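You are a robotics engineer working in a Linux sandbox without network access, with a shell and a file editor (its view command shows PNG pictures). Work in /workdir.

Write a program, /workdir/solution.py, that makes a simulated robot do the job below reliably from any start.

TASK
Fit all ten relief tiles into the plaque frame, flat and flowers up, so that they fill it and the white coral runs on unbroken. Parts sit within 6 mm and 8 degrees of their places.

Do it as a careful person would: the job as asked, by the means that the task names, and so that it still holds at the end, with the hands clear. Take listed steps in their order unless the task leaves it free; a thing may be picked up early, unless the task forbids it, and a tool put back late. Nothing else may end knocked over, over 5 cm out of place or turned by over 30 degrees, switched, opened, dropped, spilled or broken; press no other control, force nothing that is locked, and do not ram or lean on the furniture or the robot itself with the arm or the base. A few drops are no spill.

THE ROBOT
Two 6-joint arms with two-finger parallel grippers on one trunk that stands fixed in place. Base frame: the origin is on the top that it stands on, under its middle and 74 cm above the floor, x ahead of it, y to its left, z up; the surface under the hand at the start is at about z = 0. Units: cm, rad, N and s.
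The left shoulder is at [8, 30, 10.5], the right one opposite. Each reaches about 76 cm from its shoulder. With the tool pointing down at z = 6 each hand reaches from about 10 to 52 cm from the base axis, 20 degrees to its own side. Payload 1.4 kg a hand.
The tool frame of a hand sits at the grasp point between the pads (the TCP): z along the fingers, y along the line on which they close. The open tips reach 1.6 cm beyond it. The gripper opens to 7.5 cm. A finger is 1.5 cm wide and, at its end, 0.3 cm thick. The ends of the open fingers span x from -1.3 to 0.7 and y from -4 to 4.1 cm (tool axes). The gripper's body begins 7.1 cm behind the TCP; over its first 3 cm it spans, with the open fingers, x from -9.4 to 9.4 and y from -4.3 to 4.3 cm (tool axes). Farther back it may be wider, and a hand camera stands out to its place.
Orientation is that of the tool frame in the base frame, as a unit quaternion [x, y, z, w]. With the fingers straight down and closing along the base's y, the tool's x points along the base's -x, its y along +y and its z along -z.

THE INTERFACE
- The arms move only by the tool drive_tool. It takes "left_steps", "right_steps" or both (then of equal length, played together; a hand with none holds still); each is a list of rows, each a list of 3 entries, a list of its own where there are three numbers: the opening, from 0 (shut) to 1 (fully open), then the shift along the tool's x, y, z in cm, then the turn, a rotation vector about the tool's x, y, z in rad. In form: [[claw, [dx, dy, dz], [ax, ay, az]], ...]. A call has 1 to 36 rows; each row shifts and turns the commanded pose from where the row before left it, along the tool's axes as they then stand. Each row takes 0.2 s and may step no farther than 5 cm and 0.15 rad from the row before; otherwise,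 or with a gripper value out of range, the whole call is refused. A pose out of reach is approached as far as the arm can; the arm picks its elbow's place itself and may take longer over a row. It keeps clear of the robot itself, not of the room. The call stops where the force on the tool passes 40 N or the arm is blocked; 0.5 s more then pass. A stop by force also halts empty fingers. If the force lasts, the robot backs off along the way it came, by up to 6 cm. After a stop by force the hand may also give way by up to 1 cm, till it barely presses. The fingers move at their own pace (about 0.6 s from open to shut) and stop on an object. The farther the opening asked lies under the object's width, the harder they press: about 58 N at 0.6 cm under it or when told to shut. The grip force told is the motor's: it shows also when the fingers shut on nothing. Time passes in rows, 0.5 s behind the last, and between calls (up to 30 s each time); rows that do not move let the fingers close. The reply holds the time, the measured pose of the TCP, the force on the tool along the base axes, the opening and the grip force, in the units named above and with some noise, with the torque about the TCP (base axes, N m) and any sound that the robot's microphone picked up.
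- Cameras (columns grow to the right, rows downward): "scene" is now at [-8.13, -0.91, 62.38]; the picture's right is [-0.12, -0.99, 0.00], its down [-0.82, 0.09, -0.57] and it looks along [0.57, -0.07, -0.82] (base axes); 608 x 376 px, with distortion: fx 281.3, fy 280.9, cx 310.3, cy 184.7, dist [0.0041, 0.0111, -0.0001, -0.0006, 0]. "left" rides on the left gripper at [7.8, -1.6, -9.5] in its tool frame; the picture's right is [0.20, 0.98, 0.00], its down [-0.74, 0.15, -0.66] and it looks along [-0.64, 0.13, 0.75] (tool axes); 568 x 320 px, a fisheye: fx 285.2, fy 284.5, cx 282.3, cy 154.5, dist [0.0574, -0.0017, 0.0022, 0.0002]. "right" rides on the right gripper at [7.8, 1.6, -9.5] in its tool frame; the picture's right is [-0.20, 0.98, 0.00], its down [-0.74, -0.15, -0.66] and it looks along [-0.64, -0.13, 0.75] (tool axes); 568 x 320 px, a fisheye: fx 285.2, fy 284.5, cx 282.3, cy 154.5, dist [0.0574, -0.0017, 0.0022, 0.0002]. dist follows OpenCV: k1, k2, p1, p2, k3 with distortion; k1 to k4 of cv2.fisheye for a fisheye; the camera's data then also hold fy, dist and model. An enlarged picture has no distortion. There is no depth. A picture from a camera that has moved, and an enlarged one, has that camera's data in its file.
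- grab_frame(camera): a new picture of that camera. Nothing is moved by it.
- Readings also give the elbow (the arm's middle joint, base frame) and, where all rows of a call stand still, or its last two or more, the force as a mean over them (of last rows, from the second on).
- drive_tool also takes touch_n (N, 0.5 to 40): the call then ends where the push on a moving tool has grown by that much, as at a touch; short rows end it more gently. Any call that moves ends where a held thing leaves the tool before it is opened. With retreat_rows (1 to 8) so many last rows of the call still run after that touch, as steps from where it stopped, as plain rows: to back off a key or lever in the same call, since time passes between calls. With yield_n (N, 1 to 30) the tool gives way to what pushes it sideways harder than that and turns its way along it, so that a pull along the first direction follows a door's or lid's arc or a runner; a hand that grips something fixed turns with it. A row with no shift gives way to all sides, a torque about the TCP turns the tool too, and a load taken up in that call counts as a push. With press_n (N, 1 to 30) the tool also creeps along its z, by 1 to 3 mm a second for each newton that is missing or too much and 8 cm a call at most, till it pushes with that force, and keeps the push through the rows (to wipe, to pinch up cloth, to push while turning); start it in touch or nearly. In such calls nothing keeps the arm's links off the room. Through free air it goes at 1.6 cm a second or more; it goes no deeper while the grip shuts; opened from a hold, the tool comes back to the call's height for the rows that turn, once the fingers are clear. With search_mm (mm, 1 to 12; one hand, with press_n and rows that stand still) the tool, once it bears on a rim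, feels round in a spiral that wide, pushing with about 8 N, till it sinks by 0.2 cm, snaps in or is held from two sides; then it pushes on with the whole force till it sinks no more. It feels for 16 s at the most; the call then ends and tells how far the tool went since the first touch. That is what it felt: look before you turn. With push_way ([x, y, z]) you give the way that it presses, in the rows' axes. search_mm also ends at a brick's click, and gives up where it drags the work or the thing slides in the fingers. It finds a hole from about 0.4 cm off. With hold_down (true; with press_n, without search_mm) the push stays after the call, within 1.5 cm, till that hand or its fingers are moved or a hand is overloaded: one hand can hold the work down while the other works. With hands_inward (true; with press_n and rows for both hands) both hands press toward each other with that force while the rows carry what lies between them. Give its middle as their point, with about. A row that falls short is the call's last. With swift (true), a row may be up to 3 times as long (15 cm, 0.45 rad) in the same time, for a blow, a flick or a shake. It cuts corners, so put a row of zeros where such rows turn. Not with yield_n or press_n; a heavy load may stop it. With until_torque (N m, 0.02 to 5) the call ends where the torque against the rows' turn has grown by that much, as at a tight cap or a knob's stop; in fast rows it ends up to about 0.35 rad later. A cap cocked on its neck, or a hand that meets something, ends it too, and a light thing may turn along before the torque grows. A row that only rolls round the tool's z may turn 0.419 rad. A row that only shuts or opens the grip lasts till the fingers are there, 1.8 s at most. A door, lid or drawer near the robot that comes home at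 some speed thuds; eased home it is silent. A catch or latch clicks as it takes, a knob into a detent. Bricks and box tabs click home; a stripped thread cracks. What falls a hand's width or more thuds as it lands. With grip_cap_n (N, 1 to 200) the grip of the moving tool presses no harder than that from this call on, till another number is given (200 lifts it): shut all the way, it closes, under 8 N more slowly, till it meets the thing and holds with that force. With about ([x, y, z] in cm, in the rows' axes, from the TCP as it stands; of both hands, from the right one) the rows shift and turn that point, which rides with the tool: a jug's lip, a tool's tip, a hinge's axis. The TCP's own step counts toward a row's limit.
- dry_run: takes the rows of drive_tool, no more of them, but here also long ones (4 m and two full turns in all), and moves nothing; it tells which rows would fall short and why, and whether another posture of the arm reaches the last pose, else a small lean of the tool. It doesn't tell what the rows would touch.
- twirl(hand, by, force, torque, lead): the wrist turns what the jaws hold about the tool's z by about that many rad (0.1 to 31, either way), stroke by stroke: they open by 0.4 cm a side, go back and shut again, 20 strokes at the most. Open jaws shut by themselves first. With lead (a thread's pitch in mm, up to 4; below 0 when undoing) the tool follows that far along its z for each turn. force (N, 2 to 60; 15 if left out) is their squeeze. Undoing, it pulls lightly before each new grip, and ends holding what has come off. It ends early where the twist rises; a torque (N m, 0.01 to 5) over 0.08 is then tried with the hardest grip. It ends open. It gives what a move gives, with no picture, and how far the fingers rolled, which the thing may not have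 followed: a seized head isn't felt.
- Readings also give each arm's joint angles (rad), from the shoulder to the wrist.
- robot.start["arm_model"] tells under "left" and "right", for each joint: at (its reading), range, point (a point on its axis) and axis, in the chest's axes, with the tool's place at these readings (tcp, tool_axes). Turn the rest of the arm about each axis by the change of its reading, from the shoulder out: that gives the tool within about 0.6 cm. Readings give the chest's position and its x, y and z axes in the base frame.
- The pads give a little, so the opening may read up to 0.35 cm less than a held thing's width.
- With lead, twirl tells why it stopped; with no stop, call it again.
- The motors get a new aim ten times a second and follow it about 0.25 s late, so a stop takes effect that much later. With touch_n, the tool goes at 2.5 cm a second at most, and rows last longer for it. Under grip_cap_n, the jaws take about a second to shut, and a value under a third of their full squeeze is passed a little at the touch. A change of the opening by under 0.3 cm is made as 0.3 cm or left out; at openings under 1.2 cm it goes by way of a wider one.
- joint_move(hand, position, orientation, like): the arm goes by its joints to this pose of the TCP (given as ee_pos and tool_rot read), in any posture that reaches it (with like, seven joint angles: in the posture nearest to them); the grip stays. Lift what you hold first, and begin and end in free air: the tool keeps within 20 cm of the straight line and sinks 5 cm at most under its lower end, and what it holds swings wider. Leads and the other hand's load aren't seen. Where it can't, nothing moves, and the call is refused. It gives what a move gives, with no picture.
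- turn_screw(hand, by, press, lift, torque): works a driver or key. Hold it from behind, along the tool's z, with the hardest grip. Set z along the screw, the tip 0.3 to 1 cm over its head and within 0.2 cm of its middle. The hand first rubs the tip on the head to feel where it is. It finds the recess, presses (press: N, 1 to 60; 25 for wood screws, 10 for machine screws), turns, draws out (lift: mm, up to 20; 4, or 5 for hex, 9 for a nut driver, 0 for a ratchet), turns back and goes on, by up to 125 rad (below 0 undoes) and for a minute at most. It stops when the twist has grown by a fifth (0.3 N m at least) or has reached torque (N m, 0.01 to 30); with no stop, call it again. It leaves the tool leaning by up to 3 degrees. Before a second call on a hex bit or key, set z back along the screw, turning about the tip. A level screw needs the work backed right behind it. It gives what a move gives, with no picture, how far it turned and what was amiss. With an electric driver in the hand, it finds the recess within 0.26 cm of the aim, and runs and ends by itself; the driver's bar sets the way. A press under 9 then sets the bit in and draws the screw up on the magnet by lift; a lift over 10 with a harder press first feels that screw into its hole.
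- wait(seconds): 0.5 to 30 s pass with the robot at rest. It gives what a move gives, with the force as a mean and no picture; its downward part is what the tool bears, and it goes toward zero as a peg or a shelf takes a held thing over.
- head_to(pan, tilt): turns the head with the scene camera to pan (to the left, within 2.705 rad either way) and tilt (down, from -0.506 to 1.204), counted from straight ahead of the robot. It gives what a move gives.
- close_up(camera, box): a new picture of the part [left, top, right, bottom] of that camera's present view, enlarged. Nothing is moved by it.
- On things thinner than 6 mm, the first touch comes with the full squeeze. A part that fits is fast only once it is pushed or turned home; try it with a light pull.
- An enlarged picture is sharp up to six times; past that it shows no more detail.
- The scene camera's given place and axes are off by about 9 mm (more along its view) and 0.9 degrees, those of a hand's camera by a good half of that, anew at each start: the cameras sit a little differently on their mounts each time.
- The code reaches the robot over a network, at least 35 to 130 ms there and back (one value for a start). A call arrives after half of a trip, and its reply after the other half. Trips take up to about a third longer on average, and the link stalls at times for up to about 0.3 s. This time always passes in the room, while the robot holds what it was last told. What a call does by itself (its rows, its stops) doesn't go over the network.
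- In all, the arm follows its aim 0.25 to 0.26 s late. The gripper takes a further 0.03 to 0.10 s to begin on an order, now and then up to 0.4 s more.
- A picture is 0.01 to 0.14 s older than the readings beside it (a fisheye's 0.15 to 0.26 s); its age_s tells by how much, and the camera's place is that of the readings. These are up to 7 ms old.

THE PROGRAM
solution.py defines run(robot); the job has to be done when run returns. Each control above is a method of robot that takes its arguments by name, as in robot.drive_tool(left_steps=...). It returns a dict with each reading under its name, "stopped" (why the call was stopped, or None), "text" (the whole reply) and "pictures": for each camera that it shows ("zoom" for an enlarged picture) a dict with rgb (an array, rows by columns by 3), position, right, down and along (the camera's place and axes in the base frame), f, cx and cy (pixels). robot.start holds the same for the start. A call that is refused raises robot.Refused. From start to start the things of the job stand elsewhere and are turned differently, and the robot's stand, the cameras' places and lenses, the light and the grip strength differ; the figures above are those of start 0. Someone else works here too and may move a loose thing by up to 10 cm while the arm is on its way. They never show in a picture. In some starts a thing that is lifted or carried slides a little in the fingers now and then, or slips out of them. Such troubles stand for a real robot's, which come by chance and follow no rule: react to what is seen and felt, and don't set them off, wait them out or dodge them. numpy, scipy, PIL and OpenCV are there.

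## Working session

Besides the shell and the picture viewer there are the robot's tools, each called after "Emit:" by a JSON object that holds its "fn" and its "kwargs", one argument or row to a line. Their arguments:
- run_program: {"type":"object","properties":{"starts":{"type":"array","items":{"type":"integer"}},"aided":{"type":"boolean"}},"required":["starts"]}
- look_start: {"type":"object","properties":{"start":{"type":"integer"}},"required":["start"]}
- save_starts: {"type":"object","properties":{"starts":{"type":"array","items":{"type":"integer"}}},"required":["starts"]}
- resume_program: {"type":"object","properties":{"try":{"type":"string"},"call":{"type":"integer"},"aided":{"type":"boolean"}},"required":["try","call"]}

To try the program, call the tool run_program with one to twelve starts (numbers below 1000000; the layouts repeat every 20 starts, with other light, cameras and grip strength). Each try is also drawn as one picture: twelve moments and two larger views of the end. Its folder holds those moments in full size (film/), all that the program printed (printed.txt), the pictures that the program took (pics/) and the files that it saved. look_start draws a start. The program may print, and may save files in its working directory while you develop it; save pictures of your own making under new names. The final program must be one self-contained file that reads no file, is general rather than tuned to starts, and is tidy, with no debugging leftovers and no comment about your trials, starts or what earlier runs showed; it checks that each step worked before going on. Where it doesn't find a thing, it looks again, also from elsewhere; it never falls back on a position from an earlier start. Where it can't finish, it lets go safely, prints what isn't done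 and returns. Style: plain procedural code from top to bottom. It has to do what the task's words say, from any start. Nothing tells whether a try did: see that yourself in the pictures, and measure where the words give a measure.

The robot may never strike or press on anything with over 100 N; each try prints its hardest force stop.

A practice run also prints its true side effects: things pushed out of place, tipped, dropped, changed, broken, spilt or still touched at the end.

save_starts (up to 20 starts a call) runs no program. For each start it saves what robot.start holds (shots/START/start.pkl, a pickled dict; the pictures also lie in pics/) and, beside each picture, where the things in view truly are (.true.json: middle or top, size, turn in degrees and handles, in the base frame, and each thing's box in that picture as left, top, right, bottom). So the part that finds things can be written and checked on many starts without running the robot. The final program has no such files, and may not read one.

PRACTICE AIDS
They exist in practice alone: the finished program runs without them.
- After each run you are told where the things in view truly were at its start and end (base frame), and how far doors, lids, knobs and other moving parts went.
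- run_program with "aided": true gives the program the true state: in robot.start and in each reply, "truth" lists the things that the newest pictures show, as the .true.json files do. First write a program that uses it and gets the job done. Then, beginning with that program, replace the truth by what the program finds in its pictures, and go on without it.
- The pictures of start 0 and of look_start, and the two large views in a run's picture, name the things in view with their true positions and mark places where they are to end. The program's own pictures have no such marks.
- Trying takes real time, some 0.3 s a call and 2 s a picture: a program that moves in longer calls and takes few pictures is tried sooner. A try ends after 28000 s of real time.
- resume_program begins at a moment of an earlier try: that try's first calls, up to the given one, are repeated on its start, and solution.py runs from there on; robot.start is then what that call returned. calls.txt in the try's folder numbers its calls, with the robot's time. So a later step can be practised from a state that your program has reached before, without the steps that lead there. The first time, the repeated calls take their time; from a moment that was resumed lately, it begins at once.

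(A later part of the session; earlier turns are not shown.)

```bash
cd /workdir && cat src/e_task.py
```

```text
# ---------------------------------------------------------------- looking over the table

def scene_view(robot, pan):
    for hand in SIDE:
        park(robot, hand)
    robot.head_to(pan=pan, tilt=0.9)
    robot.wait(seconds=0.5)
    return make_view(robot.grab_frame(camera="scene")["pictures"]["scene"])


def zoom_on(robot, wide, points):
    """An enlarged scene picture around some points."""
    pixels = project(wide, points)
    size = np.array(wide["hidden"].shape[::-1])
    half = size / 2 * np.clip(max(np.ptp(pixels, axis=0) / size) * 1.1, 0.14, 1)
    middle = np.clip((pixels.min(0) + pixels.max(0)) / 2, half, size - half)
    return make_view(enlarge(robot, "scene", np.r_[middle - half, middle + half]))


def look_down(robot, place, steepness):
    """Looks down on a place with the hand that reaches it best; returns that hand and its view."""
    plans = []
    for hand in SIDE:
        for closer in (0, 0.35, 0.7):
            tools = pose(at=place) @ up(9) @ grasps(hand)
            aside = (tools @ mount[hand])[:, :2, 3] - place[:2]
            tools[:, :2, 3] -= steepness * closer * aside
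            costs = strain(hand, tools, place[2] + 5) + (HOLDS[:, 1] - 0.2) ** 2
            costs += steepness * (1 - closer) * norm(aside, axis=1) / 10
            plans.append((costs.min(), hand, tools[costs.argmin()]))
    _, hand, goal = min(plans, key=first)
    park(robot, OTHER[hand])
    jaws[hand] = 1.0
    drive(robot, hand, arc(hand, command[hand], goal) + [goal] * 2)
    return hand, look(robot, hand)


def find_frame(robot):
    """Finds the frame with the scene camera; returns an enlarged view of it, with and without its flowers."""
    for pan in (0, 0.3, -0.3):
        wide = scene_view(robot, pan)
        for guess in frame_guesses(wide, (35, 0, RIM_HEIGHT - RIM_ABOVE_FACES), 28):
            view = zoom_on(robot, wide, apply(guess, flat(rectangle(OPENING + 3.5))))
            with suppress(Trouble):
                return view, follow_plaque(view, "scene", guess)
    raise Trouble("the frame is not to be seen")


def check_seated(robot):
    """Checks the seated tiles with the scene camera, and the doubtful ones again from close by."""
    overview, _ = find_frame(robot)
    for tile in list(seated):
        place = plaque["scene"] @ in_frame(tile, seated[tile])
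        if not lies_home(overview, "scene", tile, place)[0]:
            hand, view = look_down(robot, place[:3, 3], 0)
            follow_plaque(view, hand)
            judge(view, hand, tile, plaque[hand] @ in_frame(tile, seated[tile]))


def away_from(place, others):
    return all(norm(place[:2] - other[:2]) > 5 for other in others)


def survey(robot):
    """Finds the tiles that lie about; returns the places of blue things that it is unsure of."""
    shares, unsure = {}, []
    for pan, ahead, span in [(0, 36, 72)] + [(pan, ahead, 28) for pan in (0.7, -0.7, 0) for ahead in (20, 52)]:
        if all(tile in seated or shares.get(tile, 0) > 0.65 for tile in ORDER):
            break
        wide = scene_view(robot, pan)
        section = zoom_on(robot, wide, flat(rectangle((0.7 * span, span))) + (ahead, 65 * pan, 0))
        for patch in blue_patches(section, plaque["scene"]):
            middle = patch.mean(0)
            if away_from(middle, unsure + [loose[tile][:3, 3] for tile in shares if shares[tile] > 0.65]):
                view = zoom_on(robot, wide, np.r_[patch, [middle - (7, 7, 0), middle + (7, 7, 0)]])
                for share, tile, where in identify(view, pose(at=middle), 6, plaque["scene"]):
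                    if share > shares.get(tile, 0.5):
                        # The scene camera judges distance badly, and too high a guess is the safer one.
                        shares[tile], loose[tile] = share, up(max(LYING - where[2, 3], 0)) @ where
                unsure.append(middle)
    return [place for place in unsure if away_from(place, [loose[tile][:3, 3] for tile in shares])]


def search(robot, tile):
    """Looks for a tile with the scene camera, and then all over the table with the hands' cameras."""
    places = survey(robot) + [np.array([x, y, LYING]) for x in (24, 46) for y in (-48, -24, 0, 24, 48)]
    if tile not in loose and tile in coral:
        share, where = pick_out(find_frame(robot)[1], tile, plaque["scene"] @ up(2), 16, (-2, 2))
        if share > 0.45:
            loose[tile] = where
    visited = []
    while places and tile not in loose and len(visited) < 25:
        visited.append(places.pop(0))
        hand, view = look_down(robot, visited[-1], 1)
        frame = plaque.get(hand, plaque["scene"])
        for share, found, where in identify(view, pose(at=visited[-1]), 15, frame):
            if share > (0.7 if away_from(where[:3, 3], visited[-1:]) else 0.55):
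                loose[found] = where
        known = visited + [where[:3, 3] for where in loose.values()]
        middles = [patch.mean(0) for patch in blue_patches(view, frame)]
        places = [middle for middle in middles if norm(middle - visited[-1]) < 22 and away_from(middle, known)] + places


def free_spots(robot):
    """Even patches of the work surface on which a tile can be set down: (x, y, free radius)."""
    points, radius = even_ground(scene_view(robot, 0))
    spots = []
    while radius.max() > 3.5 and len(spots) < 150:
        best = np.unravel_index(radius.argmax(), radius.shape)
        spots.append((*points[best][:2], radius[best]))
        radius[norm(points - points[best], axis=-1) < 3.2] = 0
    return spots


# ---------------------------------------------------------------- handling a tile

def at_frame(tile):
    return near_opening(plaque["scene"], loose[tile][:3, 3], 4)


def sight_tile(robot, hand, tile):
    """Finds the tile with the hand camera, also if it has been moved; returns the view."""
    view = look(robot, hand)
    among_others = at_frame(tile) and tile in coral
    share, where = refit(view, tile, loose[tile], not among_others)
    if among_others and share < 0.7:
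        share, where = pick_out(follow_plaque(view, hand), tile, loose[tile], 7, (-2.5, 0, 2.5))
    elif share < 0.7:
        for found, name, there in identify(view, pose(at=loose[tile][:3, 3]), 14, plaque.get(hand, plaque["scene"])):
            if name == tile:
                share, where = max((share, where), (found, there), key=first)
                break
        if share < 0.5 and tile in coral:
            share, where = max((share, where), pick_out(view, tile, loose[tile], 7, (-2.5, 0, 2.5)), key=first)
    if share < 0.45:
        del loose[tile]
        raise Trouble("the tile is not where it was seen")
    loose[tile] = where
    if share > 0.62 and not among_others:
        learn_coral(view, tile, where)
    return view


def sight_held(robot, hand, tile, grip):
    """Finds the held tile in a new picture; returns the view without it and its pose in the tool frame."""
    if not holds_flower(hand):
        raise Trouble("the tile has left the fingers")
    view, tool = look(robot, hand), measured(hand)
    where, share = fit_tile(view, tile, tool @ grip, (0.5, 0.5, 0.5, 0.1, 0.1, 0.1), (0.35, 0.25, 0.15, 0.1))
    random = np.random.default_rng(0)
    for attempt in range(40):
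        if share > 0.7 - 0.005 * attempt:
            break
        guess = nudge(tool @ grip, random.normal(0, (0.3, 0.3, 0.3, 0.12, 0.12, 0.15)) * min(attempt / 8, 1.5))
        where, share = max((where, share), fit_tile(view, tile, guess), key=second)
    if share < 0.35:
        raise Trouble("the held tile cannot be made out")
    return covered(view, [slab(tile, where), apply(where, FLOWER)]), inv(tool) @ where


def take_hold(robot, hand, tile, grasp):
    """Comes down on the tile's flower, looking on the way, and pinches it."""
    for _ in range(3):
        before = loose[tile]
        steer(robot, hand, drawn_up(before @ grasp, CLEAR_OF_FLOWER), 0.27)
        sight_tile(robot, hand, tile)
        if norm(loose[tile][:3, 3] - before[:3, 3]) > 2.5:
            raise Trouble("the tile has been moved")
        if distance(measured(hand), drawn_up(loose[tile] @ grasp, CLEAR_OF_FLOWER), 4) < 0.45:
            break
    for _ in range(3):
        steer(robot, hand, loose[tile] @ grasp, 0.16)
        if difference(measured(hand), loose[tile] @ grasp)[2] < -0.8:
            if not at_frame(tile):
                coral.pop(tile, None)
            raise Trouble("the fingers have met something on the way down")
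        share, where = refit(look(robot, hand), tile, loose[tile], not at_frame(tile))
        if share < 0.5 or distance(where, loose[tile], 4) > 1.5:
            break
        loose[tile] = where
        if distance(measured(hand), where @ grasp, 4) < 0.26:
            break
    set_jaws(robot, hand, 0)
    if not holds_flower(hand):
        raise Trouble("the fingers missed the flower")


def lift(robot, hand, tile, grasp):
    """Lifts the tile straight up and then clear of the others; returns its pose in the tool frame."""
    lifted = up(2) @ command[hand]
    move(robot, hand, line(command[hand], lifted, 0.8) + line(lifted, raised(hand, command[hand], 6.3)))
    return sight_held(robot, hand, tile, inv(grasp))[1]


def back_off(robot, hand):
    """Opens the fingers a little and rises clear of the flower."""
    set_jaws(robot, hand, RELEASED)
    clear = drawn_up(command[hand], CLEAR_OF_FLOWER)
    drive(robot, hand, line(command[hand], clear) + [clear])


def lay_down(robot, hand, tile, grip, goal):
    """Lowers the held tile toward a tool pose till it rests, and lets go."""
    drive(robot, hand, line(command[hand], up(3) @ goal))
    lower(robot, hand)
    loose[tile] = measured(hand) @ grip
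    back_off(robot, hand)


def set_aside(robot, hand, tile, grip, spot):
    """Lays the held tile on a free spot."""
    move(robot, hand, arc(hand, command[hand], raised(hand, spot @ inv(grip), 6.5)))
    _, grip = sight_held(robot, hand, tile, grip)
    lay_down(robot, hand, tile, grip, spot @ inv(grip))
    sight_tile(robot, hand, tile)


def levelled(hand, goal):
    """The reading that belongs to a tool pose seen from here; the frame is level, however the wrist makes it seem."""
    upright = planar((0, 0, heading(plaque[hand])))[:3, :3] @ plaque[hand][:3, :3].T
    change = difference(measured(hand), goal)
    return nudge(measured(hand), np.r_[upright @ change[:3], upright @ change[3:]])


def press_toward(robot, hand, goal, trail, wiggle):
    """Moves a tile that may be in touch across and then down toward a tool pose, circling as it sinks."""
    limit = np.array([0.25, 0.25, 0.15, 0.012, 0.012, 0.012])
    goal = nudge(goal, trail + np.clip(difference(measured(hand), command[hand]) - trail, -limit, limit))
    level = up(max(command[hand][2, 3] - goal[2, 3], 0)) @ goal
    path = line(command[hand], level)
    if wiggle:
        path += [nudge(goal, np.array([wiggle * np.cos(1.3 * i), wiggle * np.sin(1.3 * i), 0, 0, 0, 0])
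                       + max(1 - i / 5, 0) * difference(goal, level)) for i in range(1, 10)]
    move(robot, hand, path + line(path[-1], goal))


def ease_in(robot, hand, tile, grip):
    """Brings the held tile over its place, eases it in and slides it up to its neighbours; returns its offset."""
    frame = plaque.get(hand, up(1) @ plaque["scene"])
    move(robot, hand, arc(hand, command[hand], raised(hand, frame @ in_frame(tile, 0) @ inv(grip), 5.3)))
    hover, trail, pushes, slides = THICKNESS + RIM_ABOVE_FACES + 0.3, np.zeros(6), 0, 0
    for _ in range(30):
        view, grip = sight_held(robot, hand, tile, grip)
        follow_plaque(view, hand)
        offset, heights = lie_in_frame(hand, tile, measured(hand) @ grip)
        entry, _ = best_entry(tile)
        rows, gaps = free_room(tile)
        astray = norm((offset - entry) * (1, 1, 4))
        inside = heights.max() < THICKNESS - 0.25
        goal = levelled(hand, plaque[hand] @ in_frame(tile, RESTS[tile] if inside else entry) @ inv(grip))
        if strain(hand, goal, plaque[hand][2, 3]) > 2:
            raise Trouble("the place is out of reach with this grasp")
        if inside:
            if slides == 3 or heights.mean() < 0.2 and norm((offset - RESTS[tile]) * (1, 1, 4)) < 0.1:
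                return offset
            press_toward(robot, hand, up(0.05) @ goal, trail, 0)
            slides += 1
        elif heights.min() > 3.8 or astray > 0.8 and heights.min() > hover - 0.4:
            steer(robot, hand, up(3) @ goal, 0.3)
        elif heights.min() < hover + 0.4 and (astray < 0.17 or all(gaps - rows @ offset > 0.05)) and pushes % 4 < 3:
            press_toward(robot, hand, up(min(heights.mean() - 0.5, 0.4)) @ goal, trail, 0.08 + 0.07 * (pushes % 4))
            pushes += 1
        else:
            if heights.min() < hover - 0.4:
                move(robot, hand, line(command[hand], up(hover - heights.min()) @ command[hand]))
            trail = steer(robot, hand, up(hover) @ goal, 0.08)
            pushes += pushes % 4 == 3
    raise Trouble("the tile does not go in")


def seat(robot, hand, tile, grip):
    """Puts the held tile into its place, lets go and checks that it lies flat there."""
    offset = ease_in(robot, hand, tile, grip)
    back_off(robot, hand)
    seated[tile] = offset
    view = look(robot, hand)
    follow_plaque(view, hand)
    judge(view, hand, tile, plaque[hand] @ in_frame(tile, seated[tile]))
    if tile not in seated:
        raise Trouble("the tile does not lie flat in its place")


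def approach(robot, tile):
    """Brings a hand over the tile; returns the hand, its grasp, and a spot if the tile has to be set aside first."""
    spots = []
    cost, hand, grasp, spot = choose(tile, SIDE, spots)
    if cost > 1.6:
        spots = free_spots(robot)
        cost, hand, grasp, spot = choose(tile, SIDE, spots)
    park(robot, OTHER[hand])
    jaws[hand] = OPEN
    for _ in range(3):
        before = loose[tile] @ grasp
        move(robot, hand, arc(hand, command[hand], raised(hand, before, 7.5)))
        view = sight_tile(robot, hand, tile)
        cost, _, grasp, spot = choose(tile, [hand], spots, before)
        if distance(before, loose[tile] @ grasp, 10) < 5.5:
            break
    if cost > (6 if spots else 2.5):
        raise Trouble("the tile lies otherwise than it seemed")
    if at_frame(tile):
        follow_plaque(covered(view, [slab(tile, loose[tile]), apply(loose[tile], FLOWER)]), hand)
        judge(view, hand, tile, loose[tile])
    return hand, grasp, spot


def advance(robot, tile):
    """Takes a tile to its place, or to a spot from which it can be taken there; tells whether it had to be moved."""
    hand, grasp, spot = approach(robot, tile)
    if tile in seated:
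        return False
    take_hold(robot, hand, tile, grasp)
    origin = command[hand]
    try:
        grip = lift(robot, hand, tile, grasp)
        del loose[tile]
        if spot is None:
            seat(robot, hand, tile, grip)
        else:
            set_aside(robot, hand, tile, grip, spot)
    except Trouble:
        if holds_flower(hand):
            rise(robot, hand)
            drive(robot, hand, arc(hand, command[hand], raised(hand, origin, 6.3)))
            lay_down(robot, hand, tile, inv(grasp), origin)
        elif jaws[hand] == 0:
            fallen = measured(hand) @ inv(grasp)
            loose[tile] = pose((0, 0, heading(fallen)), (*fallen[:2, 3], 3))
        raise
    rise(robot, hand)
    return True


def let_go(robot):
    """Lowers what a hand still holds till it rests, opens the hands and lifts them."""
    for hand in SIDE:
        if holds_flower(hand):
            lower(robot, hand)
        if jaws[hand] == 0:
            set_jaws(robot, hand, RELEASED)
        rise(robot, hand)


# ---------------------------------------------------------------- the job

def fit_in(robot, tile):
    """Keeps at one tile till it is seated; tells whether anything may have been moved."""
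    moved = False
    failed.clear()
    for _ in range(10):
        try:
            if tile not in loose and tile not in seated:
                search(robot, tile)
            if tile not in loose:
                break
            moved |= advance(robot, tile)
        except Trouble as trouble:
            print(f"Tile {tile}: {trouble}.")
            failed.extend(command.values())
            let_go(robot)
            moved = True
    return moved


def run(robot):
    for known in (plaque, coral, loose, seated, failed):
        known.clear()
    readings.update(robot.wait(seconds=0.5))
    for hand in SIDE:
        command[hand], jaws[hand], fingertip[hand] = measured(hand), 1.0, FINGERTIP
    try:
        for hand in SIDE:
            calibrate(robot, hand)
        find_frame(robot)
        survey(robot)
        for _ in range(4):
            if not any([fit_in(robot, tile) for tile in ORDER]):
                break
            check_seated(robot)
    except (Trouble, robot.Refused) as trouble:
        print(f"Stopped: {trouble}.")
        for hand in SIDE:
            command[hand] = measured(hand)
    let_go(robot)
    for hand in SIDE:
        park(robot, hand)
    left = [tile for tile in sorted(ORDER) if tile not in seated]
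    print(f"Not done: tiles {left} are not in their places." if left else "All ten tiles lie flat in their places.")
```

```bash
cd /workdir && cat src/c_arm.py src/d_plan.py
```

```text
# ---------------------------------------------------------------- the arms

SIDE = {"left": 1, "right": -1}
OTHER = {"left": "right", "right": "left"}
DOWN = pose((0, np.pi, 0))
WRIST_TO_TCP = np.array([4.4, 0, 16.63])
UPPER_ARM, FOREARM = 26.4, np.hypot(24.5, 6)
RELEASED, OPEN = 0.5, 0.62


def tool_pose(hand, joints):
    yaw, shoulder, elbow, pitch, swing, roll = joints
    return (pose((0, 0, yaw), (6, 30 * SIDE[hand], 10.5)) @ pose((0, shoulder, 0), (2, 0, 0))
            @ pose((0, elbow - np.pi / 2, 0), (0, 0, UPPER_ARM)) @ pose((0, pitch - np.pi / 2, 0), (24.5, 0, 6))
            @ pose((swing, 0, 0), (0, 0, -7.4)) @ pose((0, 0, roll)) @ DOWN @ pose(at=WRIST_TO_TCP))


def joint_angles(hand, tools):
    """The six joint angles for one or many tool poses, and how much reach is left."""
    axes = tools[..., :3, :3]
    wrist = tools[..., :3, 3] - axes @ WRIST_TO_TCP - (6, 30 * SIDE[hand], 10.5)
    yaw = np.arctan2(wrist[..., 1], wrist[..., 0])
    cos, sin = np.cos(yaw)[..., None], np.sin(yaw)[..., None]
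    outward, sideways = cos * axes[..., 0, :] + sin * axes[..., 1, :], cos * axes[..., 1, :] - sin * axes[..., 0, :]
    lean = np.arctan2(-outward[..., 2], -axes[..., 2, 2])
    out, high = np.hypot(wrist[..., 0], wrist[..., 1]) - 2 + 7.4 * np.sin(lean), wrist[..., 2] + 7.4 * np.cos(lean)
    bend = np.arccos(np.clip((out ** 2 + high ** 2 - UPPER_ARM ** 2 - FOREARM ** 2) / (2 * UPPER_ARM * FOREARM), -1, 1))
    shoulder = np.arctan2(out, high) - np.arctan2(FOREARM * np.sin(bend), UPPER_ARM + FOREARM * np.cos(bend))
    elbow = bend + np.arctan2(6, 24.5)
    joints = (yaw, shoulder, elbow, lean + np.pi - shoulder - elbow,
              np.arcsin(np.clip(sideways[..., 2], -1, 1)), np.arctan2(-sideways[..., 0], sideways[..., 1]))
    return np.stack(joints, -1), UPPER_ARM + FOREARM - np.hypot(out, high)


def strain(hand, tools, ground):
    """Near 0 for easy tool poses; 1 and more at a joint's end, near the robot itself or near the ground."""
    joints, reach = joint_angles(hand, tools)
    neck, lens, corner, other_corner = (tools[..., :3, :] @ point for point in (
        (-4.4, 0, -9, 1), (7.8, -1.6 * SIDE[hand], -9.5, 1), (-9.4, 4.3, -7.1, 1), (-9.4, -4.3, -7.1, 1)))
    base = (6, 30 * SIDE[hand])
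    margins = np.array([
        (reach - 0.6) / 0.9, (3.05 - joints[..., 2]) / 0.08, (1.53 - abs(joints[..., 3])) / 0.06,
        (2.05 - abs(joints[..., 5])) / 0.09, norm(neck[..., :2] - base, axis=-1) - 14,
        norm(lens[..., :2] - base, axis=-1) - 8, norm(tools[..., :2, 3], axis=-1) - 13,
        norm(lens[..., :2], axis=-1) - 7, norm(corner[..., :2], axis=-1) - 6, norm(other_corner[..., :2], axis=-1) - 6,
        (np.minimum(lens[..., 2] - 2.3, np.minimum(corner[..., 2], other_corner[..., 2])) - ground - 2.4) / 0.6])
    return np.where(margins > 0, np.exp(-abs(margins)), 1 - 3 * margins).sum(0)


def raised(hand, tool, height):
    """The tool pose that much higher, leaning outward and drawn in as far as the arm needs."""
    yaw = joint_angles(hand, tool)[0][0]
    cos, sin = np.cos(yaw), np.sin(yaw)
    ways = np.array([(lean, back) for lean in np.arange(0, 0.41, 0.05) for back in (-3, 0, 2, 4, 7)])
    options = np.array([nudge(tool, np.array([-back * cos, -back * sin, height, lean * sin, -lean * cos, 0]))
                        for lean, back in ways])
    return options[np.argmin(strain(hand, options, tool[2, 3] - 2) + 2.5 * ways[:, 0] + 0.1 * abs(ways[:, 1]))]


def drawn_up(tool, height):
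    """The tool pose moved upward within the plane between its fingers."""
    across = tool[:3, 1]
    return pose(at=height * (np.array([0, 0, 1]) - across[2] * across)) @ tool


def measured(hand):
    return pose(Rotation.from_quat(readings[hand + "_tool_rot"]).as_rotvec(), readings[hand + "_ee_pos"])


def drive(robot, hand, path, **options):
    """Leads the tool through the poses; returns why it was stopped, or None."""
    for start in range(0, len(path), 36):
        rows = []
        for target in path[start:start + 36]:
            step = difference(np.eye(4), inv(command[hand]) @ target)
            rows.append([jaws[hand], step[:3].tolist(), step[3:].tolist()])
            command[hand] = target
        readings.update(robot.drive_tool(**{hand + "_steps": rows}, **options))
        if readings["stopped"] or distance(command[hand], measured(hand), 20) > 2.3:
            command[hand] = measured(hand)
            return readings["stopped"] or "the arm fell short"
    return None


def eased(length):
    """Shares of a way that start and end gently, for a way that is so many full steps long."""
    count = int(1.6 * length) + 1
    return (1 - np.cos(np.pi * np.arange(1, count + 1) / count)) / 2


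def line(start, end, step=1.5):
    change = difference(start, end)
    return [nudge(start, share * change) for share in eased(max(norm(change[:3]) / step, norm(change[3:]) / 0.1))]


def arc(hand, start, end):
    """A way between two poses by the joints, on which the tool's height changes evenly."""
    a, b = joint_angles(hand, start)[0], joint_angles(hand, end)[0]
    rest_a, rest_b = difference(tool_pose(hand, a), start), difference(tool_pose(hand, b), end)
    for length in range(1, 200):
        path = []
        for share in eased(length):
            path.append(nudge(tool_pose(hand, a + share * (b - a)), rest_a + share * (rest_b - rest_a)))
            path[-1][2, 3] = start[2, 3] + share * (end[2, 3] - start[2, 3])
        if all(norm(step[:3]) < 4.5 and norm(step[3:]) < 0.14 for step in map(difference, [start] + path, path)):
            break
    return path


def move(robot, hand, path, **options):
    reason = drive(robot, hand, path + path[-1:], **options)
    if reason:
        raise Trouble(reason)


def steer(robot, hand, goal, tolerance):
    """Takes the tool to a goal in free air, correcting it by its readings; returns how it trails its command."""
    boost = np.array([0.06, 0.06, 0.06, 0.002, 0.002, 0.002])
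    aim = planned = nudge(command[hand], difference(measured(hand), goal))
    for _ in range(6):
        if joint_angles(hand, aim)[1] < 0.1:
            raise Trouble("the arm does not reach that far")
        move(robot, hand, line(command[hand], aim))
        error = difference(measured(hand), goal)
        aim = nudge(aim, error + np.clip(error, -boost, boost))
        if norm(error * (1, 1, 0.5, 4, 4, 4)) < tolerance or distance(planned, aim, 10) > 1.3:
            break
    return difference(measured(hand), command[hand])


def lower(robot, hand):
    """Lowers the tool till it stops twice at one height, as the joints' friction can feel like a touch."""
    before = np.inf
    for _ in range(6):
        start = command[hand]
        drive(robot, hand, line(start, up(-4) @ start, 0.5), touch_n=4)
        height = measured(hand)[2, 3]
        command[hand] = up(height - start[2, 3]) @ start
        if height > before - 0.3:
            break
        before = height


def set_jaws(robot, hand, opening):
    jaws[hand] = opening
    drive(robot, hand, [command[hand]] * (7 if opening == 0 else 3), grip_cap_n=28)


def holds_flower(hand):
    return jaws[hand] == 0 and 2.1 < readings[hand + "_finger_gap"] < 3.4


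def rise(robot, hand):
    """Lifts the hand, with what it holds, above everything on the table."""
    if command[hand][2, 3] < 9.5:
        drive(robot, hand, line(command[hand], raised(hand, command[hand], 10.5 - command[hand][2, 3])))


def park(robot, hand):
    """Swings the arm out behind the shoulder, where it hides nothing and is in nothing's way."""
    goal = tool_pose(hand, (2.3 * SIDE[hand], 0.55, 1.15, 1.25, 0, 0))
    if distance(command[hand], goal, 1) > 2:
        rise(robot, hand)
        drive(robot, hand, arc(hand, command[hand], goal))


def enlarge(robot, camera, box):
    return robot.close_up(camera=camera, box=[int(side) for side in box])["pictures"]["zoom"]


def hand_picture(robot, hand, whole):
    """The whole of what a hand's camera sees, or the square in its middle."""
    height, width = robot.start["pictures"][hand]["rgb"].shape[:2]
    margin = 0 if whole else (width - height) / 2
    return enlarge(robot, hand, (margin, 0, width - margin, height))


def look(robot, hand):
    """The hand camera's view, placed by the tool's reading, with the gripper blanked out."""
    view = make_view(with_inset(hand_picture(robot, hand, True), hand_picture(robot, hand, False)))
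    view["pose"] = measured(hand) @ mount[hand]
    return covered(view, [apply(measured(hand), body) for body in hand_bodies(hand, readings[hand + "_finger_gap"])])


def calibrate(robot, hand):
    """Finds where the hand's camera sees the fingertips, with the table behind them averaged out."""
    park(robot, OTHER[hand])
    mount[hand] = inv(measured(hand)) @ make_view(hand_picture(robot, hand, False))["pose"]
    pictures = []
    for i, yaw in enumerate((1, 0.7, 0.4, 0.1, -0.3, -0.7, -1, -0.2, 0.5, 1.2)):
        goal = tool_pose(hand, (yaw * SIDE[hand], 0.1, 1.7, 1.35, 0, 0.7 * (i % 3 - 1)))
        drive(robot, hand, arc(hand, command[hand], goal) + [goal] * 2)
        pictures.append(hand_picture(robot, hand, False))
        view = make_view(dict(pictures[-1], rgb=np.mean([picture["rgb"] for picture in pictures], 0)))
        point = measure_fingertips(dict(view, pose=mount[hand]), readings[hand + "_finger_gap"])
        if point is not None:
            change, fingertip[hand] = norm(point - fingertip[hand]), point
            if change < 0.1 and len(pictures) >= 5:
                break


# ---------------------------------------------------------------- choosing a grasp

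HOLDS = np.array([(turn, lean) for turn in np.radians(np.arange(0, 360, 10)) for lean in np.arange(-0.36, 0.73, 0.09)])
CLEAR_OF_FLOWER = 3.0


def grasps(hand):
    """Tool poses about a tile that pinch its flower with the fingertips just above the face."""
    pad = fingertip[hand] + (-0.8, 0, -0.6)
    return np.array([pose((0, 0, turn), (0, 0, 0.4 + 0.6 * np.cos(lean) + max(0.8 * np.sin(lean), -0.25 * np.sin(lean))))
                     @ pose((0, -lean, 0)) @ DOWN @ pose(at=-pad) for turn, lean in HOLDS])


def grasp_costs(hand, where, options):
    """How hard each grasp is on a tile that lies there, and on the way up from it."""
    tools = where[..., None, :, :] @ options
    ground = where[..., 2, 3, None]
    return np.maximum(strain(hand, tools, ground), strain(hand, up(CLEAR_OF_FLOWER) @ tools, ground))


def seating_costs(hand, tile, options):
    """How hard it is to seat the tile with each grasp, and how little of the frame is then in view."""
    frame = plaque.get(hand, plaque["scene"])
    where = frame @ in_frame(tile, 0)
    sides = np.linspace(flat(rectangle(OPENING)), np.roll(flat(rectangle(OPENING)), 1, 0), 12)
    corners = np.concatenate([apply(frame, sides), np.ones((12, 4, 1))], -1)
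    local = np.einsum("gij,psj->gpsi", inv(where @ options @ mount[hand]), corners)
    across, down = (local[..., i] / np.maximum(local[..., 2], 0.1) for i in (0, 1))
    seen = (np.maximum(abs(across), abs(down)) < 1.55) & (abs(across) > 0.3 + 0.9 * down) & (down < 0.45)
    third_side = np.sort(seen.sum(1), 1)[:, 1]
    return 2.5 * grasp_costs(hand, where, options) + (abs(HOLDS[:, 1]) / 0.3) ** 3 + 0.5 * np.exp(-third_side / 2)


def choose(tile, hands, spots, near=None):
    """The easiest way on for a tile: (cost, hand, grasp, pose to set it down at or None for its place).

    With spots (x, y, free radius) it may be set down there first, for another grasp or the other hand.
    """
    options = {hand: grasps(hand) for hand in SIDE}
    seating = {hand: seating_costs(hand, tile, options[hand]) for hand in SIDE}
    stops = np.array([pose((0, 0, turn), (x, y, LYING)) for x, y, _ in spots for turn in np.arange(12) * np.pi / 6])
    if len(spots):
        onward = np.full(len(stops), np.inf)
        for hand in SIDE:
            best = np.argsort(seating[hand])[:60]
            onward = np.minimum(onward, (1.5 * grasp_costs(hand, stops, options[hand][best]) + seating[hand][best]).min(1))
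        onward += 1 + np.repeat([np.exp((5.5 - radius) / 1.2) for _, _, radius in spots], 12)
    plans = []
    for hand in hands:
        tools = loose[tile] @ options[hand]
        picking = grasp_costs(hand, loose[tile], options[hand]) + 0.4 * HOLDS[:, 1] ** 2 + 4 * tools[:, 2, 1] ** 2
        picking += sum(0.3 * np.exp(-2.5 * norm((tools - tool)[:, :3, :3], axis=(1, 2)) ** 2) for tool in failed)
        if near is not None:
            picking += 0.5 * norm((tools - near)[:, :3, :3], axis=(1, 2))
        best = np.argmin(picking + seating[hand])
        plans.append((picking[best] + seating[hand][best], hand, options[hand][best], None))
        if len(spots):
            best = np.argsort(picking)[:25]
            costs = picking[best] + 1.5 * grasp_costs(hand, stops, options[hand][best]) + onward[:, None]
            stop, grasp = np.unravel_index(np.argmin(costs), costs.shape)
            plans.append((costs[stop, grasp], hand, options[hand][best[grasp]], stops[stop]))
    return min(plans, key=first)
```

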